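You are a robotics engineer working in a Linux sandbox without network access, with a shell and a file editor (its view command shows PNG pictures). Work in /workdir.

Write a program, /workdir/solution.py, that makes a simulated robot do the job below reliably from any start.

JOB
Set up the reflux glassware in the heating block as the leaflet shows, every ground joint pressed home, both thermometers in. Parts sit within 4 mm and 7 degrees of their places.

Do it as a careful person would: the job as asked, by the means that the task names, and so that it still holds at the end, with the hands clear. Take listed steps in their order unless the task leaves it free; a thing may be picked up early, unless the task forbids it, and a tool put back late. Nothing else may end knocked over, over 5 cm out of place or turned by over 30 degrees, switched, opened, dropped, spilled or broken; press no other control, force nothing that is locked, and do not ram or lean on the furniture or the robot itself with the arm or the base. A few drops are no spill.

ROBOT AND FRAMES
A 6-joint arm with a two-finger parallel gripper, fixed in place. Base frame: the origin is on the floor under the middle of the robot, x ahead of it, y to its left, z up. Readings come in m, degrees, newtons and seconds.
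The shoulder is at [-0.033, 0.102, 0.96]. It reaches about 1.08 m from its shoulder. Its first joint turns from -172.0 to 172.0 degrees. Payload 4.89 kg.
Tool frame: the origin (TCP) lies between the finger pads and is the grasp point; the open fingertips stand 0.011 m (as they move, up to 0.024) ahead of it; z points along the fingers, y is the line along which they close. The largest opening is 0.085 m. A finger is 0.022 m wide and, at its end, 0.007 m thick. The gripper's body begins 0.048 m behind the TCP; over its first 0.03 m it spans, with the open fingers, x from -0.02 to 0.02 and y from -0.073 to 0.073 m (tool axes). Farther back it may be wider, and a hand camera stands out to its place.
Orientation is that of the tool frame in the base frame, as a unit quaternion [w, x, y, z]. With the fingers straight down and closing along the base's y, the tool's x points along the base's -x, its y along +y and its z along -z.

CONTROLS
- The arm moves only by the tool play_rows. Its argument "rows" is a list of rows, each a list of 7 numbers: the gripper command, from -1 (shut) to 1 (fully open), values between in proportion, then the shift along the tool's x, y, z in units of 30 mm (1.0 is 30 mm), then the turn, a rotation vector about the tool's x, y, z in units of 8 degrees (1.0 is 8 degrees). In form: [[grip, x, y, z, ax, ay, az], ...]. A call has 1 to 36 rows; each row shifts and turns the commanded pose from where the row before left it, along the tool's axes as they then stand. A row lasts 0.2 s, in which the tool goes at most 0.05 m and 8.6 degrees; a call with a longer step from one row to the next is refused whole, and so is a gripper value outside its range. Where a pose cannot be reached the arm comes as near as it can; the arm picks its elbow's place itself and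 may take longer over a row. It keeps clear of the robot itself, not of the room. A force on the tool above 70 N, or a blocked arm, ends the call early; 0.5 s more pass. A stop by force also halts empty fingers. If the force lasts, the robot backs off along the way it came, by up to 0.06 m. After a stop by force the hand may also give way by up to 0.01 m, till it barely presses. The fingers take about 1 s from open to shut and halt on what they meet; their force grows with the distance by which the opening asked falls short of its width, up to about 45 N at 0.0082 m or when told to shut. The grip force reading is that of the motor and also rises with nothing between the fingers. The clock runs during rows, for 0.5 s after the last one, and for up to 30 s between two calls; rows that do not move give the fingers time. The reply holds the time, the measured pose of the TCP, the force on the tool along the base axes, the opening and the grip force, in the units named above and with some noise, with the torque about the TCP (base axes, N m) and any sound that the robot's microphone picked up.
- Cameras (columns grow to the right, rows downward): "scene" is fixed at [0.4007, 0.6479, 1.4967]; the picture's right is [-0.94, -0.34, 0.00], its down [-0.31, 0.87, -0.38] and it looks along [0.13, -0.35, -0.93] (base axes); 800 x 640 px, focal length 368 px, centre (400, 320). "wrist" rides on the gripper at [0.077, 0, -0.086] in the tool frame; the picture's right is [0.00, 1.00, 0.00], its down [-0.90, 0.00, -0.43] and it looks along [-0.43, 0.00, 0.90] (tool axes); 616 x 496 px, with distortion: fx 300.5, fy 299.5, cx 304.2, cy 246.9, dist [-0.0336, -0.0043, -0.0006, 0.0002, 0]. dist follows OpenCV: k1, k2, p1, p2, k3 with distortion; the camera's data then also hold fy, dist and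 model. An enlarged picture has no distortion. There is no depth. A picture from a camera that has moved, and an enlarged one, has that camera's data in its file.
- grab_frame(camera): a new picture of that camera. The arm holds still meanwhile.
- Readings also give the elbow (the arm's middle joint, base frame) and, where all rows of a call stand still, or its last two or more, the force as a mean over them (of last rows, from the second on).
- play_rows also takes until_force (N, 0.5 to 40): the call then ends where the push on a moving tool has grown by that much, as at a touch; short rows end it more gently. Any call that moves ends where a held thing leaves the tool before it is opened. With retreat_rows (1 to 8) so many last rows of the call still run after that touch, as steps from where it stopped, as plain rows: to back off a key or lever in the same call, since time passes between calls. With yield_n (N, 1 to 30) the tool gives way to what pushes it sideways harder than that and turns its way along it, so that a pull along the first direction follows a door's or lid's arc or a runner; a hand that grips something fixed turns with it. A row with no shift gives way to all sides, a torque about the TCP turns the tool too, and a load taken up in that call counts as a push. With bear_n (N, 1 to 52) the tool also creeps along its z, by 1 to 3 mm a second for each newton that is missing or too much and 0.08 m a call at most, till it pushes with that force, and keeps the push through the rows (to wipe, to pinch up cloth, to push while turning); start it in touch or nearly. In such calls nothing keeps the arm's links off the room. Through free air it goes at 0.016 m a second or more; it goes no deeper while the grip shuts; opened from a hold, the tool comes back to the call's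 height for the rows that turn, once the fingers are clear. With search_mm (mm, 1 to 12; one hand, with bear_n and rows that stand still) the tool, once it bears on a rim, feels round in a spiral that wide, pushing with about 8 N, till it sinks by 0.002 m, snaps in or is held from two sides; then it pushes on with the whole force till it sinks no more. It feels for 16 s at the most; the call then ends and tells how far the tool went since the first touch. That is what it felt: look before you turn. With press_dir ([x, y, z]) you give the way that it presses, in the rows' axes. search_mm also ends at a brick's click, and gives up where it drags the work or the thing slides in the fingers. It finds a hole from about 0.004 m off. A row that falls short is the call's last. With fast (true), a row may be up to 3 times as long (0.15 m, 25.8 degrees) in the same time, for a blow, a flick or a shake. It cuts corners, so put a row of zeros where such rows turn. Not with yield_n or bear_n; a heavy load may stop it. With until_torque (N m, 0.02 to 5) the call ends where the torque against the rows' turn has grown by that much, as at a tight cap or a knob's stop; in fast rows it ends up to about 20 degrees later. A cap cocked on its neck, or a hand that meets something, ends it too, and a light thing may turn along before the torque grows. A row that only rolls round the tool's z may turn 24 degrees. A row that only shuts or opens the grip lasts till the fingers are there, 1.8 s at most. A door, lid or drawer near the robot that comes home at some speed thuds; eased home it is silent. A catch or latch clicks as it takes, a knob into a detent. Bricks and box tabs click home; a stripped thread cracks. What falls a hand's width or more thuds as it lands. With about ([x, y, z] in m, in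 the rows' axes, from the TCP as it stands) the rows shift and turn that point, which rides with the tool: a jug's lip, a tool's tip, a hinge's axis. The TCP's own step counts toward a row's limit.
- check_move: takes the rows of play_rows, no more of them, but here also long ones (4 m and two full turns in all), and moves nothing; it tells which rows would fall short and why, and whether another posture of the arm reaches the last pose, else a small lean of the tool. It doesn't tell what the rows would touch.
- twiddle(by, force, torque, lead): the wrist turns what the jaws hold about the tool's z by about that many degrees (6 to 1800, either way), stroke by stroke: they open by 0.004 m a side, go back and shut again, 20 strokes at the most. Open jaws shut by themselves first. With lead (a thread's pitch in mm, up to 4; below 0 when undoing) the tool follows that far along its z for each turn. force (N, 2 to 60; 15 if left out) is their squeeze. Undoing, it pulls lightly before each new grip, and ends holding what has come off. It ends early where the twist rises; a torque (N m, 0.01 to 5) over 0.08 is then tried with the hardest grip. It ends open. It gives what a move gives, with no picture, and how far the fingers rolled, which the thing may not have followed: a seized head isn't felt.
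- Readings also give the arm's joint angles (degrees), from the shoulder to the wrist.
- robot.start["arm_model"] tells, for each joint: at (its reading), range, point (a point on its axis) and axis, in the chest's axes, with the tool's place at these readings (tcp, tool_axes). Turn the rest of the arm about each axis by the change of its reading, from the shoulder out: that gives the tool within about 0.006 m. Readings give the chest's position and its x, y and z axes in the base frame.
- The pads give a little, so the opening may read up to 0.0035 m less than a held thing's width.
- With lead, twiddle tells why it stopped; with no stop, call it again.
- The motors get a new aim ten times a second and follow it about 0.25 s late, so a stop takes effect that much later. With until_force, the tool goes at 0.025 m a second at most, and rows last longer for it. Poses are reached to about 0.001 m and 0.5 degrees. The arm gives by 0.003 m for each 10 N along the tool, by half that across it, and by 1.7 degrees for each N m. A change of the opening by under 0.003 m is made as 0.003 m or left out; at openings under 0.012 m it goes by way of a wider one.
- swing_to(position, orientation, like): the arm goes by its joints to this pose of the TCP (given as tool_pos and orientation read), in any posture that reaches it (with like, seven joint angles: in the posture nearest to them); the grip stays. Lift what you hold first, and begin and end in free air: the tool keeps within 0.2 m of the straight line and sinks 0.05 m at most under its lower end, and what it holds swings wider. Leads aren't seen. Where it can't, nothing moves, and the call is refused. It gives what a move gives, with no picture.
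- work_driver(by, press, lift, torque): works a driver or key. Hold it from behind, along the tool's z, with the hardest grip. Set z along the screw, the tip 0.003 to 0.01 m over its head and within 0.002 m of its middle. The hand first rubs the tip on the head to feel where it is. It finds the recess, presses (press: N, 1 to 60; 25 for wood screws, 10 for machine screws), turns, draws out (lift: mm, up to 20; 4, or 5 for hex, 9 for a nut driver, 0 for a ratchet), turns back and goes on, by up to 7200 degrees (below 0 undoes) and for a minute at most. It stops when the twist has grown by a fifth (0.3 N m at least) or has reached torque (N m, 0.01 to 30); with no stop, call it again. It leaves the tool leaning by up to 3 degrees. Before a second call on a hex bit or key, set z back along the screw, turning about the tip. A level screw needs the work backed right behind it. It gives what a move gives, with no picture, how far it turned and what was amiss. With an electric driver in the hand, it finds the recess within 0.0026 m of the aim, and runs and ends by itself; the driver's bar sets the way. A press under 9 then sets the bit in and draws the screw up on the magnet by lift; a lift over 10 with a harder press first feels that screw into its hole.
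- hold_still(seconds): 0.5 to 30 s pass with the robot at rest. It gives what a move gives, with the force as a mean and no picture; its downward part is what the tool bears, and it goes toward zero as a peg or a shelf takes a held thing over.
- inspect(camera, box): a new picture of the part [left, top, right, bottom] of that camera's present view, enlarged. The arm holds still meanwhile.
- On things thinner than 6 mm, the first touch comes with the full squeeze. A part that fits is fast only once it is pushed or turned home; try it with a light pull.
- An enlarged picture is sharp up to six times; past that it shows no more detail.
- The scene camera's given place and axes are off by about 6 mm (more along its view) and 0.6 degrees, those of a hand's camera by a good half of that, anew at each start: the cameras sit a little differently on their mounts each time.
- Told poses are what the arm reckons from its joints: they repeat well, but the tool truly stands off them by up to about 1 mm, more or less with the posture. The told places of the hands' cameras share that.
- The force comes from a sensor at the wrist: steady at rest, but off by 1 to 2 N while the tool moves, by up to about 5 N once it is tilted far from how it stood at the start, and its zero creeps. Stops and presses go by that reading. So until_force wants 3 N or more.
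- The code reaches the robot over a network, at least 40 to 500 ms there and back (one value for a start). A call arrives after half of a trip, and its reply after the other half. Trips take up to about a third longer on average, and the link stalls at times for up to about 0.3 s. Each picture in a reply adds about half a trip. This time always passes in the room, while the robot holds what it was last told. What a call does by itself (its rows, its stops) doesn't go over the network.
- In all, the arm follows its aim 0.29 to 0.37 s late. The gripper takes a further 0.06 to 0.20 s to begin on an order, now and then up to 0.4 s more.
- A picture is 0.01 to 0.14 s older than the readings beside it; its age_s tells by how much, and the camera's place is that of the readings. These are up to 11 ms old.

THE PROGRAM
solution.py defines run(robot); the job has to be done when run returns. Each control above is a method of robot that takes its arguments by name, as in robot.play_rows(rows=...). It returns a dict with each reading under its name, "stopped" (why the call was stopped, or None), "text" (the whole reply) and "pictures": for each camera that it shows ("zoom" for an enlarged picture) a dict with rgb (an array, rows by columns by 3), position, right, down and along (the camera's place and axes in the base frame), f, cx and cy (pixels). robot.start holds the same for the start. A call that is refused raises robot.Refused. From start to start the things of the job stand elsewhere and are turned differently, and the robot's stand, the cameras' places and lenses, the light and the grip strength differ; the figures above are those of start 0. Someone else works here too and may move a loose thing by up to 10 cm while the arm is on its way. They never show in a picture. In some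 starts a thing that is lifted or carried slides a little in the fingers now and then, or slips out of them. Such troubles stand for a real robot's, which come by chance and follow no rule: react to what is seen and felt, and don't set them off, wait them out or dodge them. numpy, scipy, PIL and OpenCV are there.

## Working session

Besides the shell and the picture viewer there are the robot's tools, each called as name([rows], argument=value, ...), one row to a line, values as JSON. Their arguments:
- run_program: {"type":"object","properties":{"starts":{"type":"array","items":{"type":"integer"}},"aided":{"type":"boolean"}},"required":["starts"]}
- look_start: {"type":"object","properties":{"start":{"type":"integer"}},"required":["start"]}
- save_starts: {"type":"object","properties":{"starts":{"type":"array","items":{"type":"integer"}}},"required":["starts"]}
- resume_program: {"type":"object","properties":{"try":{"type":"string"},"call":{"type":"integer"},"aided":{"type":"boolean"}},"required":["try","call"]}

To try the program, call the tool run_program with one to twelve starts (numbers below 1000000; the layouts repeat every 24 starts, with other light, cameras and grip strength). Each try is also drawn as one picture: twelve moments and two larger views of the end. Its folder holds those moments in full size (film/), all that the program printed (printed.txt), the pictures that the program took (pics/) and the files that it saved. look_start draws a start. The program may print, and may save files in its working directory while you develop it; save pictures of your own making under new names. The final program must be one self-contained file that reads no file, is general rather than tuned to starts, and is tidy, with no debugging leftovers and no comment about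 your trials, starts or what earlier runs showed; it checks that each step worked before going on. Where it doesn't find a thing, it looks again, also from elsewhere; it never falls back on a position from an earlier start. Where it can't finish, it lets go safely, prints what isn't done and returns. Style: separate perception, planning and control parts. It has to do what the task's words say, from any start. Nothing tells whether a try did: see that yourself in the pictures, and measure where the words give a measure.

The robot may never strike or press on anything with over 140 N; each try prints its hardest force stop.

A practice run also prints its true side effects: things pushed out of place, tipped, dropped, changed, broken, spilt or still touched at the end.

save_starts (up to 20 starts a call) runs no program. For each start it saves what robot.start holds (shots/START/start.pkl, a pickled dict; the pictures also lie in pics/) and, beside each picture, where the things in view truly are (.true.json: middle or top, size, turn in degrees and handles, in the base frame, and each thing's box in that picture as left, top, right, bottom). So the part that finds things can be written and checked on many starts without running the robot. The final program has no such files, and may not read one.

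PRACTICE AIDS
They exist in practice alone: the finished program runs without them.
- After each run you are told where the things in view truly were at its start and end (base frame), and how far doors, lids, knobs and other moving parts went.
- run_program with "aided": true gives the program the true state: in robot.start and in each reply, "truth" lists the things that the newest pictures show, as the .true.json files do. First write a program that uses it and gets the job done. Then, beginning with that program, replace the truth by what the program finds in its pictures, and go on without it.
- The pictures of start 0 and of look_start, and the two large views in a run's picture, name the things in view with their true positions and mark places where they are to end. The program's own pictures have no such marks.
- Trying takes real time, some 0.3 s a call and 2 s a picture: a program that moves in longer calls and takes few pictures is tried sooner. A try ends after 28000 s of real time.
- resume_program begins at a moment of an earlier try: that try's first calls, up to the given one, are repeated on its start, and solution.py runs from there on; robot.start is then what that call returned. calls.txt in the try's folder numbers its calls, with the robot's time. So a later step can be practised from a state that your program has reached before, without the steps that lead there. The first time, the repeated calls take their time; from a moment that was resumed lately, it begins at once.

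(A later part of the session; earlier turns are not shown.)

run_program(starts=[7,8,9,10,11], aided=true)

```text
start 7: the program ran to its end; ended at 787 s after 371 calls; force stops 0; side effects: none; picture: runs/022_start7/film.png
truly, at the start (base frame, m): heating block middle [0.732, 0.527, 0.759], turned 97.0 degrees; reaction vial middle [0.627, 0.628, 0.78], turned 24.0 degrees; stem thermometer middle [0.871, 0.313, 0.831], turned -66.0 degrees; dial thermometer middle [0.679, 0.323, 0.75], turned -44.0 degrees; two-necked head middle [0.659, 0.395, 0.749], turned -51.0 degrees; thermometer adapter middle [0.549, 0.607, 0.751], turned 112.0 degrees; air condenser middle [0.467, 0.738, 0.811], turned -41.0 degrees; drying tube middle [0.502, 0.574, 0.75], turned -61.0 degrees; glassware stand middle [0.508, 0.702, 0.757], turned -41.0 degrees
truly, at the end (base frame, m): heating block middle [0.732, 0.527, 0.759], turned 97.0 degrees; reaction vial middle [0.732, 0.528, 0.788], turned 90.0 degrees; stem thermometer middle [0.73, 0.53, 0.862], turned -143.0 degrees; dial thermometer middle [0.74, 0.48, 0.785], turned 168.0 degrees; two-necked head middle [0.728, 0.55, 0.849], turned 96.0 degrees; thermometer adapter middle [0.73, 0.531, 0.885], turned -174.0 degrees; air condenser middle [0.724, 0.574, 0.927], turned 23.0 degrees; drying tube middle [0.723, 0.576, 1.004], turned -172.0 degrees; glassware stand middle [0.864, 0.333, 0.765], turned -66.0 degrees
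[124] two-necked head: it slipped out of the fingers
[371] snaps 4 END mounted 7 clock 787 cpu 138

start 8: the program ran to its end; ended at 593 s after 285 calls; force stops 0; side effects: none; picture: runs/022_start8/film.png
truly, at the start (base frame, m): heating block middle [0.51, 0.455, 0.759], turned -11.0 degrees; reaction vial middle [0.389, 0.539, 0.78], turned 164.0 degrees; stem thermometer middle [0.825, 0.267, 0.831], turned -30.0 degrees; dial thermometer middle [0.791, 0.49, 0.757], turned 170.0 degrees; two-necked head middle [0.597, 0.283, 0.749], turned -126.0 degrees; thermometer adapter middle [0.567, 0.551, 0.751], turned -126.0 degrees; air condenser middle [0.533, 0.747, 0.811], turned -61.0 degrees; drying tube middle [0.578, 0.37, 0.75], turned -29.0 degrees; glassware stand middle [0.807, 0.279, 0.765], turned -30.0 degrees
truly, at the end (base frame, m): heating block middle [0.51, 0.455, 0.759], turned -11.0 degrees; reaction vial middle [0.51, 0.455, 0.788], turned -78.0 degrees; stem thermometer middle [0.512, 0.454, 0.862], turned -16.0 degrees; dial thermometer middle [0.464, 0.465, 0.785], turned 33.0 degrees; two-necked head middle [0.532, 0.45, 0.849], turned -11.0 degrees; thermometer adapter middle [0.513, 0.454, 0.885], turned -171.0 degrees; air condenser middle [0.555, 0.445, 0.927], turned -42.0 degrees; drying tube middle [0.557, 0.444, 1.004], turned 96.0 degrees
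[127] two-necked head: it has been moved
[285] snaps 4 END mounted 7 clock 593 cpu 97

start 9: the program ran to its end; ended at 724 s after 301 calls; force stops 0; side effects: none; picture: runs/022_start9/film.png
truly, at the start (base frame, m): heating block middle [0.564, 0.602, 0.759], turned 163.0 degrees; reaction vial middle [0.58, 0.737, 0.78], turned -98.0 degrees; stem thermometer middle [0.703, 0.423, 0.831], turned -6.0 degrees; dial thermometer middle [0.794, 0.437, 0.757], turned 178.0 degrees; two-necked head middle [0.728, 0.359, 0.749], turned 76.0 degrees; thermometer adapter middle [0.685, 0.655, 0.751], turned 161.0 degrees; air condenser middle [0.363, 0.75, 0.811], turned -39.0 degrees; drying tube middle [0.285, 0.811, 0.75], turned -76.0 degrees
truly, at the end (base frame, m): heating block middle [0.564, 0.601, 0.759], turned 163.0 degrees; reaction vial middle [0.563, 0.602, 0.788], turned -120.0 degrees; stem thermometer middle [0.56, 0.604, 0.862], turned 153.0 degrees; dial thermometer middle [0.61, 0.587, 0.785], turned -82.0 degrees; two-necked head middle [0.541, 0.609, 0.849], turned 164.0 degrees; thermometer adapter middle [0.56, 0.604, 0.885], turned -90.0 degrees; air condenser middle [0.518, 0.616, 0.927], turned 125.0 degrees; drying tube middle [0.515, 0.618, 1.003], turned -106.0 degrees; glassware stand middle [0.682, 0.426, 0.765], turned -6.0 degrees; leaflet middle [0.844, 0.759, 0.873], turned -52.0 degrees
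[301] snaps 4 END mounted 7 clock 724 cpu 93

start 10: the program ran to its end; ended at 1224 s after 621 calls; force stops 0; side effects: drying tube is still touched; picture: runs/022_start10/film.png
truly, at the start (base frame, m): heating block middle [0.558, 0.432, 0.759], turned 45.0 degrees; reaction vial middle [0.67, 0.63, 0.78], turned 85.0 degrees; stem thermometer middle [0.822, 0.387, 0.831], turned -48.0 degrees; dial thermometer middle [0.663, 0.528, 0.75], turned 29.0 degrees; two-necked head middle [0.775, 0.299, 0.749], turned 146.0 degrees; thermometer adapter middle [0.733, 0.594, 0.751], turned 150.0 degrees; air condenser middle [0.459, 0.674, 0.811], turned -34.0 degrees; drying tube middle [0.451, 0.531, 0.75], turned 27.0 degrees; glassware stand middle [0.504, 0.643, 0.757], turned -34.0 degrees
truly, at the end (base frame, m): heating block middle [0.558, 0.432, 0.759], turned 45.0 degrees; reaction vial middle [0.558, 0.433, 0.788], turned -34.0 degrees; stem thermometer middle [0.56, 0.436, 0.862], turned 1.0 degrees; dial thermometer middle [0.524, 0.397, 0.785], turned 155.0 degrees; two-necked head middle [0.573, 0.451, 0.849], turned 50.0 degrees; thermometer adapter middle [0.56, 0.437, 0.885], turned -38.0 degrees; air condenser middle [0.588, 0.47, 0.927], turned 15.0 degrees; drying tube middle [0.595, 0.463, 1.04], turned 108.0 degrees; glassware stand middle [0.504, 0.643, 0.757], turned -34.0 degrees; glassware stand middle [0.808, 0.404, 0.765], turned -48.0 degrees
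[101] two-necked head: it has been moved
[263] drying tube: it slipped out of the fingers
[347] drying tube: it does not go into its place
[435] drying tube: it does not go into its place
[528] drying tube: it does not go into its place
[621] drying tube: it does not go into its place
[621] Not done: it does not go into its place
[621] snaps 3 END mounted 6 clock 1224 cpu 118

start 11: the program ran to its end; ended at 600 s after 242 calls; force stops 0; side effects: none; picture: runs/022_start11/film.png
truly, at the start (base frame, m): heating block middle [0.553, 0.439, 0.759], turned 115.0 degrees; reaction vial middle [0.598, 0.735, 0.78], turned -98.0 degrees; stem thermometer middle [0.95, 0.289, 0.831], turned -43.0 degrees; dial thermometer middle [0.724, 0.347, 0.757], turned -162.0 degrees; two-necked head middle [0.587, 0.327, 0.749], turned -31.0 degrees; thermometer adapter middle [0.813, 0.411, 0.751], turned -13.0 degrees; air condenser middle [0.455, 0.688, 0.811], turned -61.0 degrees; drying tube middle [0.678, 0.48, 0.75], turned 3.0 degrees
truly, at the end (base frame, m): heating block middle [0.553, 0.439, 0.759], turned 115.0 degrees; reaction vial middle [0.553, 0.44, 0.788], turned 11.0 degrees; stem thermometer middle [0.552, 0.442, 0.862], turned 72.0 degrees; dial thermometer middle [0.574, 0.397, 0.785], turned 177.0 degrees; two-necked head middle [0.543, 0.461, 0.849], turned 116.0 degrees; thermometer adapter middle [0.552, 0.443, 0.885], turned -174.0 degrees; air condenser middle [0.533, 0.482, 0.927], turned 55.0 degrees; drying tube middle [0.532, 0.485, 1.004], turned -154.0 degrees; glassware stand middle [0.482, 0.641, 0.757], turned -61.0 degrees
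[242] snaps 4 END mounted 7 clock 599 cpu 77
```

```bash
cd /workdir; sed -n '/== tube/,$p' runs/021_start5/verbose.txt | cut -c1-190; sed -n '/== head/,/== adapter/p' runs/021_start4/verbose.txt | cut -c1-190
```

```text
[239 p78 ] == tube clock 528 cpu 79
[241 p79 ]    find_on_bench tube 1.15 0.63 err [-0.7 -0.7 -0.3] tilt 90.0/90 0.2s
[243 p80 ]    refine tube 1.16 err [-0.6 -0.6 -0.3] tilt 90.0/90 0.1s
[243 p80 ]    grasp_to_mount tube cost 3.3 lean 70 open 14 0.5s
[248 p81 ]    close_on [0.1 0.2 0. ] w 20.7 F [-0.  -0.1 -0.8] 0.0s
[252 p83 ]    find_in_hand tube 0.95 d [ 0.7 -0.1  9.1] [0.  6.5 0.1] prior err [0.8 0.2 0.3] tilt 1.6/2 post err [ 3.1  3.7 -2.5] tilt 5.0/2 0.4s
[256 p83 ]    move touch(4) to seat [ 0.2  0.1 17.4] F [1.4 2.3 0.8] w 20.7 0.0s
[259 p85 ]    find_in_hand tube 0.94 d [ 0.6 -0.9 -0.9] [0.3 0.  0.6] prior err [ 3.   3.3 -3.4] tilt 1.4/8 post err [ 2.3  3.  -2.5] tilt 1.8/8 0.4s
[263 p85 ]    move touch(4) to seat [-0.2  0.2 18.4] F [0.9 1.7 0.1] w 20.7 0.0s
[266 p87 ]    find_in_hand tube 0.86 d [ 0.6 -0.2 -0.4] [0.1 0.2 0.1] prior err [ 2.9  3.4 -2.2] tilt 1.5/8 post err [ 2.7  3.3 -1.6] tilt 1.4/8 0.4s
[270 p87 ]    move touch(4) to seat [ 0.7  0.6 18.8] F [1.  1.3 0.1] w 20.7 0.0s
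[273 p89 ]    find_in_hand tube 0.90 d [ 0.2 -0.3 -0.3] [0.1 0.1 0.3] prior err [ 2.5  2.7 -1.5] tilt 1.2/8 post err [ 2.3  2.5 -1.2] tilt 1.3/8 0.4s
[278 p89 ]    move touch(4) to seat [ 0.1 -1.2 19.3] F [0.8 1.6 0.1] w 20.7 0.0s
[281 p91 ]    find_in_hand tube 0.84 d [ 0.3 -0.2 -0.2] [ 0.1 -0.   0.2] prior err [ 1.5  3.1 -0.9] tilt 1.5/9 post err [ 1.5  3.1 -0.6] tilt 1.6/9 0.3s
[287 p91 ]    move touch(4) to seat [ 1.6  0.5 19.5] F [1.  1.7 0.2] w 20.7 0.0s
[290 p93 ]    find_in_hand tube 0.80 d [ 0.2 -0.   0.1] [-0.   0.1 -0. ] prior err [ 2.4  2.8 -0.3] tilt 1.5/8 post err [ 2.5  2.9 -0.2] tilt 1.4/8 0.3s
[296 p93 ]    move touch(4) to seat [ 1.   1.9 19.4] F [0.6 2.3 0. ] w 20.7 0.0s
[299 p95 ]    find_in_hand tube 0.75 d [ 0.1 -0.1 -0.1] [0.1 0.2 0.2] prior err [ 2.1  3.6 -0.4] tilt 1.4/8 post err [ 2.   3.5 -0.3] tilt 1.4/8 0.2s
[305 p95 ]    move touch(4) to seat [ 1.1 -1.6 19.9] F [ 0.7  1.8 -0.1] w 20.7 0.0s
[308 p97 ]    find_in_hand tube 0.79 d [ 0.   0.1 -0.1] [-0.1 -0.1 -0.1] prior err [ 1.7  2.4 -0.1] tilt 1.4/9 post err [ 1.7  2.4 -0.1] tilt 1.4/9 0.4s
[315 p97 ]    move touch(4) to seat [ 1.4 -0.4 19.7] F [0.7 2.2 0.1] w 20.7 0.0s
[318 p99 ]    find_in_hand tube 0.75 d [-0.   0.2 -0.2] [-0.  -0.  -0.1] prior err [ 2.2  3.  -1. ] tilt 1.3/9 post err [ 2.2  2.9 -0.9] tilt 1.4/9 0.2s
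[324 p99 ]    move touch(4) to seat [-0.7  1.6 20. ] F [1.2 2.2 0.6] w 20.7 0.0s
[325 p99 ] !! drying tube: it does not go into its place
[329 p99 ]    move touch(3) to seat [-310.1  240.8 -214.3] F [-0.1  0.4 -0.1] w 20.7 0.0s
[331 p99 ] == tube clock 691 cpu 85
[334 p100]    find_on_bench tube 0.93 0.54 err [ 0.7 -1.  -0.3] tilt 90.0/90 0.2s
[336 p101]    refine tube 0.94 err [ 0.6 -0.9 -0.3] tilt 90.0/90 0.2s
[336 p101]    grasp_to_mount tube cost 0.9 lean 38 open 14 0.9s
[341 p102]    close_on [ 0.  -0.1 -0.2] w 20.7 F [ 1.4  1.7 -0.5] 0.0s
[345 p104]    find_in_hand tube 0.98 d [ 0.7 -0.2  0.3] [ 0.4  0.2 -0.3] prior err [ 0.9 -0.7  0.2] tilt 1.4/2 post err [ 0.8 -0.4 -0.4] tilt 1.9/2 0.5s
[351 p104]    move touch(4) to seat [ 0.8 -0.3  1.2] F [-0.8 -2.3 -0.1] w 20.7 0.0s
[352 p104]    heard snap
[361 p108]    place_block err [ 1.7 -0.5 -0.8] tilt 0.0/0 yaw 37.2/37.0 0.0s
[361 p108]    find_stack lean [1.  1.3] yaw -1.4 tube err [ 0.1 -0.5 -0.4] tilt 1.7/2 3.4s
[361 p108]    find_in_seat tube 1.19 proud 0.8 side [-0.3 -0.1] err [ 0.1 -0.5  0.4] tilt 2.0/2 0.0s
[361 p108] !! snaps 4 END mounted 7 clock 753 cpu 97
[ 95 p38 ] == head clock 235 cpu 42
[ 97 p39 ]    find_on_bench head 1.30 0.64 0.50 0.40 err [-0.7  0.7  1. ] tilt 90.0/90 yaw 54.8/55.0 0.4s
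[ 99 p40 ]    refine head 1.30 err [-1.2  0.7  0.9] tilt 90.0/90 yaw 55.1/55.0 0.2s
[ 99 p40 ]    grasp_to_mount head cost 2.4 lean 60 open 14 0.7s
[102 p41 ]    still_there NO 0.1s
[102 p41 ] !! two-necked head: it has been moved
[102 p41 ] == head clock 255 cpu 44
[105 p42 ]    find_on_bench head 0.22 0.20 0.15 0.09 err [ 0.4 32.9  1. ] tilt 90.0/90 yaw 29.1/53.0 0.2s
[107 p43 ]    unknown_spots 1 0.0s
[109 p44 ]    find_on_bench head 1.16 0.44 0.43 0.41 err [-0.8  1.1  1. ] tilt 90.0/90 yaw 52.8/53.0 0.7s
[111 p45 ]    find_on_bench head 1.19 0.48 0.47 0.34 err [-1.   0.6  1. ] tilt 90.0/90 yaw 52.9/53.0 0.3s
[113 p46 ]    refine head 1.20 err [-1.   0.7  1. ] tilt 90.0/90 yaw 52.9/53.0 0.1s
[113 p46 ]    grasp_to_mount head cost 1.3 lean 45 open 14 0.6s
[118 p47 ]    close_on [-0.   0.2  0.3] w 19.2 F [0.2 0.8 1.2] 0.0s
[122 p49 ]    find_in_hand head 1.20 d [-0.3 -0.   0.2] [ 0.  -0.2 -0. ] prior err [-0.7  0.6  0.2] tilt 0.3/0 yaw 44.8/45.0 post err [-0.5  0.4  0.3] tilt 0.5/0 yaw 44.6/45.0 0.6s
[130 p49 ]    move touch(4) to seat [-0.6  0.4  1.6] F [-0.5  0.3  0.8] w 19.2 0.0s
[131 p49 ]    heard snap
[132 p49 ]    move touch(17) to seat [0.5 0.6 0.4] F [-0.2  0.2  0.6] w 19.2 0.0s
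[141 p53 ]    place_block err [-0.5  0.1  0.4] tilt 0.0/0 yaw 14.6/15.0 0.0s
[141 p53 ]    find_stack lean [0.  0.1] yaw 30.7 head err [-0.8  0.3  0.5] tilt 0.1/0 yaw 45.3/45.0 0.6s
[141 p53 ]    find_in_seat head 1.55 proud 0.1 side [-0.2  0.5] err [-0.8  0.5  0.7] tilt 0.5/0 yaw 45.4/45.0 0.0s
[145 p53 ]    close_on [-0.1  0.1 -0.2] w 18.1 F [-0.4  0.5  0.2] 0.0s
[153 p55 ]    place_block err [-0.5 -0.1  0.4] tilt 0.0/0 yaw 14.6/15.0 0.0s
[153 p55 ]    find_stack lean [-0. -0.] yaw -0.0 head err [-0.4  0.4  0.6] tilt 0.1/0 yaw 14.6/14.0 0.4s
[153 p55 ] == adapter clock 361 cpu 52
```

```bash
cd /workdir && sed -n '/== tube/,$p' runs/022_start10/verbose.txt | cut -c1-190 | head -48; grep -A22 -B8 'slipped' runs/022_start7/verbose.txt | cut -c1-190; for d in runs/02[12]_*; do echo $d $(grep -c 'touch(4) to seat' $d/verbose.txt); done
```

```text
[252 p83 ] == tube clock 571 cpu 79
[254 p84 ]    find_on_bench tube 0.96 0.61 err [ 0.5 -0.7  0.3] tilt 90.0/90 0.1s
[256 p85 ]    refine tube 0.99 err [ 0.5 -0.6  0.3] tilt 90.0/90 0.1s
[256 p85 ]    grasp_to_mount tube cost 2.1 lean 70 open 14 0.5s
[261 p86 ]    close_on [-0.7 -0.  -0. ] w 20.9 F [-0.6  0.4  0.1] 0.0s
[263 p86 ] !! drying tube: it slipped out of the fingers
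[263 p86 ] == tube clock 597 cpu 80
[266 p87 ]    unknown_spots 1 0.1s
[268 p88 ]    find_on_bench tube 0.79 0.66 0.41 0.38 err [0.7 0.3 0.3] tilt 90.0/90 0.4s
[270 p89 ]    find_on_bench tube 1.00 0.71 err [0.6 0.3 0.3] tilt 90.0/90 0.2s
[272 p90 ]    refine tube 1.02 err [0.7 0.4 0.3] tilt 90.0/90 0.1s
[272 p90 ]    grasp_to_mount tube cost 1.5 lean 60 open 14 0.9s
[277 p91 ]    close_on [0.8 0.9 1.8] w 20.9 F [-1.3  0.4  0.1] 0.0s
[281 p93 ]    find_in_hand tube 1.18 d [ 1.  -0.   3.2] [-0.   2.9  0.1] prior err [-0.2  0.4  2.1] tilt 2.2/2 post err [ 3.9  0.6 -0.5] tilt 5.0/2 0.5s
[285 p93 ]    move touch(4) to seat [ 1.1  0.6 19.9] F [ 1.2  0.2 -1.1] w 20.3 0.0s
[288 p95 ]    find_in_hand tube 1.20 d [ 0.1 -0.1 -0. ] [ 0.1  0.3 -0.2] prior err [4.  0.3 0.1] tilt 2.2/1 post err [ 4.1  0.4 -0. ] tilt 2.5/1 0.5s
[292 p95 ]    move touch(4) to seat [-0.5  0.2 19.9] F [ 1.1 -0.  -0.7] w 20.3 0.0s
[295 p97 ]    find_in_hand tube 1.20 d [ 0.1 -0.  -0. ] [ 0.   0.2 -0. ] prior err [ 3.7  0.1 -0.5] tilt 1.9/1 post err [ 3.7  0.1 -0.6] tilt 2.1/1 0.5s
[299 p97 ]    move touch(4) to seat [ 1.8 -0.3 19.9] F [ 1.2  0.4 -1.1] w 20.3 0.0s
[302 p99 ]    find_in_hand tube 1.23 d [ 0.   0.  -0.1] [-0.   0.2  0. ] prior err [3.8 0.6 0.1] tilt 1.8/2 post err [3.8 0.6 0.1] tilt 2.0/2 0.3s
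[306 p99 ]    move touch(4) to seat [ 0.3 -0.8 20.1] F [ 1.1  0.2 -1.3] w 20.3 0.0s
[309 p101]    find_in_hand tube 1.25 d [ 0.  -0.  -0.1] [ 0.   0.1 -0. ] prior err [ 4.6  0.1 -0.5] tilt 2.0/2 post err [ 4.6  0.1 -0.5] tilt 2.2/2 0.4s
[314 p101]    move touch(4) to seat [ 2.7  1.2 19.9] F [ 1.  -0.2 -1.1] w 20.3 0.0s
[317 p103]    find_in_hand tube 1.24 d [ 0. -0.  0.] [ 0.   0.1 -0. ] prior err [ 4.   0.5 -0. ] tilt 1.9/2 post err [ 4.   0.5 -0.1] tilt 2.0/2 0.4s
[321 p103]    move touch(4) to seat [ 0.7  1.7 19.9] F [ 1.   0.2 -1. ] w 20.3 0.0s
[324 p105]    find_in_hand tube 1.22 d [ 0.1 -0.  -0.2] [ 0.   0.3 -0. ] prior err [3.7 0.3 0.2] tilt 2.0/2 post err [3.6 0.3 0.2] tilt 2.3/2 0.5s
[329 p105]    move touch(4) to seat [ 3.3 -0.5 20. ] F [ 0.8 -0.  -1.1] w 20.3 0.0s
[332 p107]    find_in_hand tube 1.24 d [ 0.  0. -0.] [-0.   0.1  0. ] prior err [4.2 0.6 0.2] tilt 2.2/2 post err [4.2 0.6 0.2] tilt 2.3/2 0.4s
[338 p107]    move touch(4) to seat [-0.7  1.6 20.2] F [ 1.1  0.3 -1. ] w 20.3 0.0s
[341 p109]    find_in_hand tube 1.23 d [ 0.  -0.1 -0.1] [ 0.   0.1 -0.1] prior err [4.4 0.6 0. ] tilt 2.0/2 post err [4.4 0.6 0. ] tilt 2.2/2 0.4s
[346 p109]    move touch(4) to seat [ 1.6 -1.3 20.1] F [ 1.   0.2 -1. ] w 20.3 0.0s
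[347 p109] !! drying tube: it does not go into its place
[351 p109]    move touch(3) to seat [ 179.4 -209.3 -216.8] F [1.4 0.3 0.4] w 20.3 0.0s
[353 p109] == tube clock 756 cpu 90
[356 p110]    find_on_bench tube 0.86 0.59 err [-0.1 -0.4  0.3] tilt 90.0/90 0.2s
[358 p111]    refine tube 0.88 err [-0.1 -0.5  0.3] tilt 90.0/90 0.1s
[358 p111]    grasp_to_mount tube cost 1.0 lean 38 open 14 0.8s
[363 p112]    close_on [0.  0.1 0.7] w 20.9 F [ 1.6  0.2 -0.4] 0.0s
[367 p114]    find_in_hand tube 0.87 d [ 0.5 -0.1  0.9] [-0.  -0.1  0. ] prior err [-0.8  1.3  2.6] tilt 2.0/2 post err [-0.9  1.2  1.6] tilt 1.9/2 0.4s
[371 p114]    move touch(4) to seat [ 0.9  0.3 21.1] F [-0.8  0.9 -0.6] w 20.3 0.0s
[374 p116]    find_in_hand tube 0.93 d [-0.2 -0.1  0.7] [ 0.2 -0.2 -0.1] prior err [-1.   1.2  1.4] tilt 2.1/2 post err [-0.7  0.8  1. ] tilt 2.2/2 0.4s
[380 p116]    move touch(4) to seat [ 0.5  0.6 20.8] F [-0.9  1.1 -0.7] w 20.3 0.0s
[383 p118]    find_in_hand tube 0.93 d [-0.2  0.   0.4] [-0.  -0.1  0. ] prior err [-1.2  0.7  0.8] tilt 2.2/2 post err [-1.   0.5  0.7] tilt 2.1/2 0.4s
[387 p118]    move touch(4) to seat [ 0.1  1.5 20.6] F [-0.9  0.9 -0.3] w 20.3 0.0s
[390 p120]    find_in_hand tube 1.00 d [-0.2 -0.1  0.3] [ 0.1 -0.1 -0. ] prior err [-0.9 -0.   1.3] tilt 2.0/2 post err [-0.7 -0.2  1.2] tilt 2.0/2 0.4s
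[394 p120]    move touch(4) to seat [ 0.1 -0.3 20.5] F [-0.8  0.9 -0.6] w 20.3 0.0s
[397 p122]    find_in_hand tube 1.02 d [-0.1  0.1  0.2] [-0.  -0.1  0. ] prior err [-0.7  0.4  0.8] tilt 2.0/2 post err [-0.5  0.3  0.7] tilt 1.9/2 0.4s
[401 p122]    move touch(4) to seat [-0.4  0.7 20.6] F [-1.   0.7 -0.5] w 20.3 0.0s
[113 p46 ]    place_block err [ 0.3 -0.4 -0.2] tilt 0.0/0 yaw 97.4/97.0 0.0s
[113 p46 ]    find_stack lean [0.3 0.3] yaw 50.0 vial err [ 0.4 -0.6 -0.7] tilt 0.5/0 0.2s
[113 p46 ]    find_in_seat dial 1.20 proud 0.3 side [-0.6  0.2] err [-0.5  0.   0.1] tilt 2.8/3 0.0s
[113 p46 ] == head clock 252 cpu 68
[115 p47 ]    find_on_bench head 1.29 0.37 0.36 0.29 err [-0.2  0.3  0.3] tilt 90.0/90 yaw -50.7/-51.0 0.4s
[117 p48 ]    refine head 1.31 err [-0.2  0.3  0.3] tilt 90.0/90 yaw -50.6/-51.0 0.2s
[117 p48 ]    grasp_to_mount head cost 1.0 lean 38 open 14 0.6s
[122 p49 ]    close_on [ 0.4 -0.1 -0.1] w 19.1 F [ 1.   0.6 -0.1] 0.0s
[124 p49 ] !! two-necked head: it slipped out of the fingers
[124 p49 ] == head clock 279 cpu 71
[127 p50 ]    unknown_spots 2 0.1s
[131 p52 ]    find_on_bench head 1.17 0.66 0.58 0.55 err [-0.6  0.3  0.3] tilt 90.0/90 yaw -50.7/-51.0 2.1s
[133 p53 ]    find_on_bench head 1.14 0.45 0.44 0.34 err [-0.5  0.6  0.3] tilt 90.0/90 yaw -50.7/-51.0 0.4s
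[135 p54 ]    refine head 0.03 err [-44.5  61.6   0.3] tilt 90.0/90 yaw -50.6/-82.0 0.2s
[137 p55 ]    find_on_bench head 0.45 0.40 0.27 0.23 err [-245.8   91.7    0.3] tilt 90.0/90 yaw 48.9/-82.0 0.2s
[139 p56 ]    find_on_bench head 0.48 0.36 0.28 0.28 err [-262.2  107.6    0.3] tilt 90.0/90 yaw 47.4/-82.0 0.2s
[141 p57 ]    find_on_bench head 0.29 0.21 0.16 0.15 err [-25.   42.4   0.3] tilt 90.0/90 yaw 99.8/-82.0 0.3s
[157 p65 ]    unknown_spots 10 0.4s
[177 p75 ]    find_on_bench head 0.96 0.96 0.56 0.46 err [-0.2 -0.4  0.3] tilt 90.0/90 yaw -82.4/-82.0 7.2s
[179 p76 ]    find_on_bench head 1.15 0.55 0.47 0.38 err [-0.1 -0.7  0.3] tilt 90.0/90 yaw -81.1/-82.0 0.5s
[181 p77 ]    refine head 1.22 err [-0.5 -0.7  0.3] tilt 90.0/90 yaw -82.0/-82.0 0.2s
[181 p77 ]    grasp_to_mount head cost 1.3 lean 38 open 14 0.6s
[186 p78 ]    close_on [0.7 0.2 0.1] w 18.7 F [1.7 0.  1.2] 0.0s
[190 p80 ]    find_in_hand head 1.40 d [ 0.1 -0.1  0.5] [-0.4  0.1  0.3] prior err [-0.7  0.2 -0.2] tilt 0.3/0 yaw 97.3/92.0 post err [ 0.1 -0.2 -0.4] tilt 0.4/0 yaw 96.3/92.0 0.6s
[198 p80 ]    move touch(4) to seat [-0.5 -0.2  1.7] F [ 1.8 -0.1  1.1] w 18.7 0.0s
[208 p84 ]    place_block err [ 0.3 -0.3 -0.2] tilt 0.0/0 yaw 97.4/97.0 0.0s
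[208 p84 ]    find_stack lean [0.  0.1] yaw -6.4 head err [ 0.8  0.2 -0.8] tilt 0.1/0 yaw 91.0/93.0 1.0s
[208 p84 ]    find_in_seat head 1.45 proud 1.1 side [-0.5 -0.4] err [-0.2 -0.1  0.3] tilt 0.2/0 yaw 92.1/93.0 0.1s
[211 p84 ]    move touch(4)  F [0.9 0.1 0.8] w 0.0 0.0s
[212 p84 ]    heard snap
[212 p84 ]    move touch(25)  F [ 0.4 -0.2  3.5] w 0.0 0.0s
runs/021_start0 7
runs/021_start1 7
runs/021_start2 8
runs/021_start4 7
runs/021_start5 16
runs/021_start6 7
runs/022_start10 42
runs/022_start11 7
runs/022_start7 7
runs/022_start8 7
runs/022_start9 7
```

```bash
cd /workdir && for d in runs/02[012]_*; do echo $d; grep -A1 close_on $d/verbose.txt | grep find_in_hand | cut -c27-175 ; done
```

```text
runs/020_start3
runs/021_start0
 vial 1.12 d [-0.6  0.  -0.2] [ 0.1 -0.2 -0. ] prior err [-0.1  0.2  0.8] tilt 0.2/0 post err [-0.2 -0.2  1. ] tilt 0.2/0 0.2s
 dial 1.18 d [-0.2  0.8 -0.2] [-0.6  0.1  0.6] prior err [0.8 0.7 0.2] tilt 0.4/1 post err [0.6 0.5 0.5] tilt 1.1/1 0.3s
 head 1.43 d [-0.5 -0.1  0.2] [ 0.1 -0.3 -0.1] prior err [-0.3  0.  -0.1] tilt 0.1/0 yaw 107.5/108.0 post err [-0.   0.2 -0. ] tilt 0.4/0 yaw 107.4/1
 adapter 0.79 d [-0.7  0.2 -0. ] [-0.1 -0.1  0.1] prior err [ 0.3 -0.4 -0.5] tilt 0.3/0 post err [-0.1 -0.3  0. ] tilt 0.4/0 0.3s
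 stem 1.14 d [-0.5  1.9  0. ] [-0.7 -0.2 -0. ] prior err [ 1.  -0.6 -0.7] tilt 0.3/1 post err [ 0.7  0.1 -0.7] tilt 0.7/1 0.7s
 condenser 1.00 d [-1.2  0.1 -0.2] [-0.  -0.5 -0. ] prior err [0.1 0.7 0.1] tilt 0.2/0 post err [0.3 0.  0.3] tilt 0.3/0 0.8s
 tube 1.20 d [-0.1 -0.  -0.1] [ 0.   0.  -0.1] prior err [-0.9 -0.1  1.2] tilt 1.6/2 post err [-1.  -0.1  1.3] tilt 1.6/2 0.3s
runs/021_start1
 vial 1.04 d [-0.  -0.1 -0.1] [-0.4  0.  -0. ] prior err [ 0.  -0.6  0.1] tilt 0.1/0 post err [-0.2 -0.8  0.2] tilt 0.3/0 0.3s
 dial 1.17 d [-0.7  0.2  0.2] [-0.4 -0.2  0.2] prior err [-0.4 -0.7 -0.2] tilt 0.3/1 post err [ 0.  -0.4 -0.1] tilt 0.5/1 0.5s
 head 1.19 d [-0.5  0.1  0.2] [-0.5 -0.3  0.4] prior err [ 0.6 -0.7  0.6] tilt 0.3/0 yaw -136.0/-136.0 post err [ 0.8 -0.5  0.9] tilt 0.5/0 yaw -135.
 adapter 0.83 d [-0.7 -0.2 -0.6] [-0.2  0.   0.3] prior err [ 0.4  0.  -0.5] tilt 0.1/0 post err [0.6 0.3 0.5] tilt 0.4/0 0.3s
 stem 0.95 d [-0.2  0.6 -0.1] [-0.3 -0.  -0.1] prior err [ 0.2  0.5 -0.8] tilt 0.2/0 post err [ 0.1  0.6 -0.8] tilt 0.2/0 0.7s
 condenser 0.94 d [-1.2 -0.3 -0.6] [-0.1 -0.4  0. ] prior err [-0.2  0.3 -0.2] tilt 0.3/0 post err [-0.8 -0.2  0.3] tilt 0.6/0 0.7s
 tube 1.07 d [-1.2  0.1 -0.1] [-0.2  0.   0.2] prior err [ 0.3 -0.8  0.2] tilt 2.0/1 post err [-0.2 -0.3  1.2] tilt 1.7/1 0.5s
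runs/021_start2
 vial 0.90 d [-0.2  0.2  0.1] [-0.1 -0.2 -0. ] prior err [-0.9  1.   0.1] tilt 0.3/0 post err [-0.8  1.  -0. ] tilt 0.5/0 0.3s
 dial 1.12 d [-0.1  0.1  0.2] [ 0.1 -0.1 -0. ] prior err [-0.5  1.1  0.3] tilt 0.1/0 post err [-0.3  1.   0.2] tilt 0.2/0 0.4s
 head 1.00 d [-0.2 -0.3  0.5] [ 0.3 -0.4 -0.2] prior err [-0.6  0.8  1. ] tilt 0.5/3 yaw -130.1/-126.0 post err [-0.6  0.9  0.6] tilt 0.5/3 yaw -129.
 adapter 0.89 d [-0.1  0.1  0.1] [-0. -0.  0.] prior err [-0.4  0.8  0.1] tilt 0.2/0 post err [-0.4  0.7  0.1] tilt 0.2/0 0.2s
 stem 0.95 d [-0.2  0.3 -0. ] [-0.1 -0.1 -0. ] prior err [-0.5  0.8  2.4] tilt 0.1/0 post err [-0.7  0.6  2.5] tilt 0.1/0 0.9s
 condenser 0.79 d [-0.7 -0.   0.7] [ 0.1 -0.8 -0. ] prior err [-0.5  1.   3. ] tilt 0.2/0 post err [-0.4  1.   2.4] tilt 0.8/0 0.5s
 tube 0.49 d [-0.1  0.2  0. ] [-0.1  0.   0.1] prior err [-0.3  0.2  0.6] tilt 2.2/2 post err [-0.3  0.1  0.6] tilt 2.3/2 0.5s
runs/021_start4
 vial 1.07 d [0.  0.2 0. ] [ 0.1 -0.  -0. ] prior err [-0.   0.6  0.5] tilt 0.2/0 post err [-0.1  0.9  0.5] tilt 0.1/0 0.3s
 dial 1.26 d [-0.2  0.6  0. ] [-0.1  0.1 -0.2] prior err [-1.   0.2  1. ] tilt 0.2/1 post err [-1.1 -0.2  0.9] tilt 0.4/1 0.3s
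 head 1.20 d [-0.3 -0.   0.2] [ 0.  -0.2 -0. ] prior err [-0.7  0.6  0.2] tilt 0.3/0 yaw 44.8/45.0 post err [-0.5  0.4  0.3] tilt 0.5/0 yaw 44.6/45.0
 adapter 0.99 d [ 0.   0.2 -0. ] [ 0.1 -0.1 -0.1] prior err [-0.8 -0.1  0.5] tilt 0.2/0 post err [-0.9  0.1  0.5] tilt 0.3/0 0.2s
 stem 1.04 d [-1.4  0.3 -0.1] [ 0.  -0.5 -0. ] prior err [-0.   1.1 -1. ] tilt 0.2/0 post err [-0.   0.4 -1. ] tilt 0.3/0 0.5s
 condenser 0.96 d [-1.1  0.1 -0.3] [ 0.1 -0.4 -0. ] prior err [-0.7 -0.4 -0.1] tilt 0.4/1 post err [-0.1 -0.1  0.4] tilt 0.6/1 0.9s
 tube 0.96 d [-0.5  0.4 -0.2] [ 0. -0. -0.] prior err [-0.6  0.4  0.3] tilt 1.9/2 post err [-0.2  0.7  0.7] tilt 1.9/2 0.4s
runs/021_start5
 vial 1.05 d [-0.   0.1  0.1] [-0.  -0.1 -0. ] prior err [-0.1 -0.9 -0.7] tilt 0.4/0 post err [-0.2 -0.7 -0.8] tilt 0.5/0 0.3s
 dial 1.15 d [ 0.5 -0.2  0.4] [ 0.3  0.  -0.2] prior err [ 0.9 -0.6 -0. ] tilt 0.1/0 post err [ 0.7 -0.7 -0.6] tilt 0.3/0 0.3s
 head 1.19 d [0.5 0.4 0.4] [ 0. -0. -0.] prior err [ 0.2 -1.   0.1] tilt 0.4/1 yaw 17.5/18.0 post err [ 0.6 -1.  -0.6] tilt 0.4/1 yaw 17.3/18.0 0.6s
 adapter 1.18 d [0.9 0.1 1.2] [-0.1  0.   0. ] prior err [ 0.7 -0.7  0.6] tilt 0.1/0 post err [ 0.8 -0.7 -0.9] tilt 0.2/0 0.2s
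 stem 1.03 d [-0.6 -0.6  0.1] [ 0.3 -0.3 -0. ] prior err [-0.2  0.5 -1. ] tilt 0.4/0 post err [-0.2  0.3 -1.1] tilt 0.5/0 0.5s
 condenser 0.96 d [-0.7  0.2 -0.1] [-0.1 -0.4  0. ] prior err [ 0.5 -0.2 -0.7] tilt 0.2/0 post err [ 0.3 -0.5 -0.6] tilt 0.4/0 0.8s
 tube 0.95 d [ 0.7 -0.1  9.1] [0.  6.5 0.1] prior err [0.8 0.2 0.3] tilt 1.6/2 post err [ 3.1  3.7 -2.5] tilt 5.0/2 0.4s
 tube 0.98 d [ 0.7 -0.2  0.3] [ 0.4  0.2 -0.3] prior err [ 0.9 -0.7  0.2] tilt 1.4/2 post err [ 0.8 -0.4 -0.4] tilt 1.9/2 0.5s
runs/021_start6
 vial 1.15 d [-0.  -0.1 -0.1] [ 0.3 -0.1  0. ] prior err [-0.1  0.9  0.5] tilt 0.1/0 post err [-0.3  1.   0.6] tilt 0.4/0 0.3s
 dial 1.31 d [-0.4 -0.3 -0.1] [ 0.2 -0.  -0.2] prior err [ 0.1 -0.3  0.1] tilt 0.1/0 post err [-0.1 -0.   0.4] tilt 0.3/0 0.4s
 head 1.19 d [-0.4  0.5  0.1] [-0.2  0.1  0.2] prior err [ 0.1 -0.8  0.1] tilt 0.1/1 yaw 162.7/163.0 post err [-0.1 -0.5  0.4] tilt 0.4/1 yaw 163.2/1
 adapter 1.06 d [-0.7 -0.1 -0.6] [ 0.2 -0.  -0.1] prior err [-0.4 -0.3  0.2] tilt 0.3/1 post err [-0.3 -0.1  1.1] tilt 0.4/1 0.2s
 stem 0.96 d [-0.7  1.1  0. ] [-0.4 -0.3  0. ] prior err [0.5 0.6 0.2] tilt 0.1/1 post err [0.5 1.1 0.1] tilt 0.5/1 0.9s
 condenser 1.09 d [-0.8 -0.2 -0.3] [ 0.2 -0.2 -0. ] prior err [0.3 0.5 0.7] tilt 0.1/0 post err [0.9 0.4 1. ] tilt 0.2/0 0.7s
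 tube 0.97 d [-0.1  0.4 -0.2] [-0.1  0.   0.3] prior err [-0.3 -0.2  0.1] tilt 1.6/1 post err [-0.5 -0.   0.2] tilt 1.6/1 0.6s
runs/022_start10
 vial 1.09 d [-0.4  0.   0. ] [-0.2 -0.2  0. ] prior err [-0.4  0.3 -0.7] tilt 0.3/0 post err [-0.3  0.6 -0.7] tilt 0.0/0 0.3s
 dial 1.07 d [ 0.6 -0.1  0.6] [-0.1 -0.   0. ] prior err [ 0.3  0.4 -0. ] tilt 0.1/0 post err [ 0.4  0.2 -0.9] tilt 0.1/0 0.5s
 head 1.36 d [-0.  -0.2  0.5] [ 0.  -0.  -0.1] prior err [0.2 0.4 0.4] tilt 1.0/1 yaw 94.5/95.0 post err [0.9 0.2 0.2] tilt 0.9/1 yaw 94.0/95.0 0.7s
 adapter 1.02 d [ 0.3 -0.3 -0.1] [ 0.1 -0.8  0.2] prior err [-0.9  0.5  0.3] tilt 0.3/3 post err [-1.3  0.4  0.7] tilt 1.1/3 0.3s
 stem 1.03 d [-0.1 -0.2  0.1] [ 0.  -0.2 -0. ] prior err [-0.4  0.3  1.5] tilt 0.3/0 post err [-0.6  0.3  1.4] tilt 0.3/0 0.5s
 condenser 0.87 d [-0.8 -0.3  0.7] [ 0.  -0.8  0. ] prior err [0.2 0.8 1. ] tilt 0.2/1 post err [0.  0.9 0.3] tilt 0.7/1 0.5s
 tube 1.18 d [ 1.  -0.   3.2] [-0.   2.9  0.1] prior err [-0.2  0.4  2.1] tilt 2.2/2 post err [ 3.9  0.6 -0.5] tilt 5.0/2 0.5s
 tube 0.87 d [ 0.5 -0.1  0.9] [-0.  -0.1  0. ] prior err [-0.8  1.3  2.6] tilt 2.0/2 post err [-0.9  1.2  1.6] tilt 1.9/2 0.4s
 tube 0.89 d [ 0.2 -0.1  0.3] [ 0.  0. -0.] prior err [ 0.2 -0.4  0.3] tilt 2.1/2 post err [ 0.1 -0.5 -0.1] tilt 2.2/2 0.5s
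 tube 0.91 d [ 2.7 -0.2  2.3] [ 0.2  0.4 -0.2] prior err [ 1.2 -1.   3.4] tilt 2.3/2 post err [ 0.8 -0.8 -0.1] tilt 2.7/2 0.4s
runs/022_start11
 vial 1.04 d [-0.3 -0.3 -0. ] [ 0.4 -0.1  0. ] prior err [-0.1 -0.5 -0.5] tilt 0.1/0 post err [ 0.  -0.8 -0.5] tilt 0.4/0 0.3s
 dial 1.20 d [0.2 0.2 0.1] [-0.2  0.   0.2] prior err [-0.3  0.6 -0.6] tilt 0.3/1 post err [-0.3  0.5 -0.8] tilt 0.4/1 0.5s
 head 1.35 d [0.2 0.  0.6] [-0.2 -0.2  0.1] prior err [ 0.4 -0.4 -0. ] tilt 0.1/0 yaw 115.3/115.0 post err [ 0.5 -0.5 -0.5] tilt 0.3/0 yaw 115.5/115.
 adapter 0.97 d [ 0.2 -0.1  0.5] [ 0.  -0.  -0.1] prior err [0.1 0.3 0.2] tilt 0.3/0 post err [ 0.4  0.3 -0.2] tilt 0.3/0 0.2s
 stem 0.83 d [-1.3  0.8  0.2] [-0.3 -0.5  0.1] prior err [-0.  -0.2 -1.6] tilt 0.3/1 post err [-0.7  0.1 -1.6] tilt 0.7/1 0.9s
 condenser 1.02 d [-1.  -0.1 -0.1] [ 0.  -0.6 -0. ] prior err [-0.3  0.1 -0.5] tilt 0.5/0 post err [-0.1 -0.3 -0.4] tilt 0.9/0 0.7s
 tube 1.09 d [0.1 0.3 0.4] [-0.1  0.2  0.3] prior err [-0.2  0.4  0.4] tilt 2.3/2 post err [0.2 0.6 0.1] tilt 2.0/2 0.3s
runs/022_start7
 vial 1.12 d [-0.2 -0.1  0.2] [ 0.  -0.2  0. ] prior err [-0.  -0.4  0.2] tilt 0.1/0 post err [-0.1 -0.4  0.1] tilt 0.3/0 0.3s
 dial 1.17 d [-0.  -0.6  0. ] [ 0.5 -0.  -0.3] prior err [-0.8 -0.5 -0. ] tilt 0.2/1 post err [-0.5 -0.5 -0. ] tilt 0.8/1 0.4s
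 head 1.40 d [ 0.1 -0.1  0.5] [-0.4  0.1  0.3] prior err [-0.7  0.2 -0.2] tilt 0.3/0 yaw 97.3/92.0 post err [ 0.1 -0.2 -0.4] tilt 0.4/0 yaw 96.3/92.0
 adapter 1.24 d [0.1 0.  0.6] [-0.1 -0.   0.1] prior err [ 0.5 -0.1 -0.1] tilt 0.3/0 post err [ 0.8 -0.1 -0.6] tilt 0.2/0 0.2s
 stem 0.93 d [-0.9 -0.3 -0.2] [ 0.1 -0.4  0. ] prior err [-0.5 -0.2 -1. ] tilt 0.1/0 post err [-0.8  0.1 -1. ] tilt 0.4/0 0.6s
 condenser 1.04 d [-1.7 -0.1 -0.4] [ 0. -1.  0.] prior err [ 0.6 -0.4 -0.6] tilt 0.1/0 post err [ 0.3 -1.1 -0.5] tilt 1.1/0 0.5s
 tube 0.81 d [-0.3 -0.   0. ] [-0.1  0.   0.1] prior err [-0.3 -0.1  0.6] tilt 2.1/2 post err [-0.1 -0.2  0.8] tilt 2.0/2 0.4s
runs/022_start8
 vial 1.12 d [-0.6  0.1 -0.5] [-0.1  0.   0. ] prior err [-0.2 -0.  -1.3] tilt 0.4/0 post err [ 0.2 -0.6 -0.8] tilt 0.4/0 0.3s
 dial 1.27 d [-0.2 -0.2 -0.1] [ 0.2  0.  -0.2] prior err [-1.2  0.7 -0.2] tilt 0.1/0 post err [-1.   0.7  0. ] tilt 0.4/0 0.5s
 head 1.35 d [-0.4 -0.   0.1] [ 0.2 -0.2 -0.1] prior err [ 0.2 -0.1 -0.5] tilt 0.4/0 yaw -11.0/-11.0 post err [ 0.3 -0.2 -0.4] tilt 0.5/0 yaw -10.5/-
 adapter 1.01 d [-0.   0.2  0.4] [ 0.  -0.1 -0. ] prior err [-0.7 -0.   0.8] tilt 0.1/0 post err [-0.3  0.2  0.6] tilt 0.2/0 0.3s
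 stem 1.08 d [-0.7 -0.1 -0. ] [ 0.1 -0.3 -0. ] prior err [-0.8  0.8 -0.6] tilt 0.2/0 post err [-0.8  0.5 -0.5] tilt 0.3/0 0.8s
 condenser 1.05 d [-0.7  0.1 -0.1] [ 0.1 -0.4  0. ] prior err [-0.  -0.1 -0.3] tilt 0.1/0 post err [ 0.4 -0.2 -0.2] tilt 0.3/0 0.5s
 tube 1.06 d [-0.5 -0.8  0.5] [ 0.7 -0.2 -0.7] prior err [0.2 1.1 0.9] tilt 1.1/2 post err [0.2 0.5 0.9] tilt 2.0/2 0.4s
runs/022_start9
 vial 1.11 d [0.  0.2 0.1] [-0.1 -0.   0. ] prior err [ 0.4  0.4 -0.1] tilt 0.1/0 post err [ 0.4  0.2 -0.2] tilt 0.1/0 0.2s
 dial 1.25 d [0.1 0.3 0.3] [-0.1  0.3 -0.2] prior err [-0.  -0.5  0.2] tilt 0.3/0 post err [-0.  -0.3  0.1] tilt 0.3/0 0.2s
 head 1.27 d [-0.1 -0.2  0.4] [ 0.6 -0.1 -0.8] prior err [ 0.  -0.5  1. ] tilt 0.6/0 yaw 163.2/163.0 post err [-0.5 -0.2  0.4] tilt 0.5/0 yaw 163.7/1
 adapter 1.13 d [-0.1  0.3  0.1] [-0.1 -0.   0.1] prior err [ 0.3 -0.4 -0. ] tilt 0.1/0 post err [ 0.1 -0.3 -0. ] tilt 0.2/0 0.3s
 stem 1.02 d [-0.5 -0.2  0.1] [ 0.2 -0.3  0. ] prior err [-0.3  0.  -0.9] tilt 0.2/0 post err [-0.2  0.1 -1. ] tilt 0.5/0 0.8s
 condenser 1.01 d [-0.8  0.1 -0.2] [ 0.1 -0.2 -0. ] prior err [ 0.1 -0.1 -0.1] tilt 0.3/0 post err [ 0.6 -0.1  0.1] tilt 0.5/0 0.6s
 tube 0.89 d [-0.1 -0.   0. ] [ 0.  -0.1 -0. ] prior err [-0.4  0.1  0. ] tilt 2.2/2 post err [-0.4  0.2  0.1] tilt 2.2/2 0.5sgrep: runs/020_start3/verbose.txt: No such file or directory
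```

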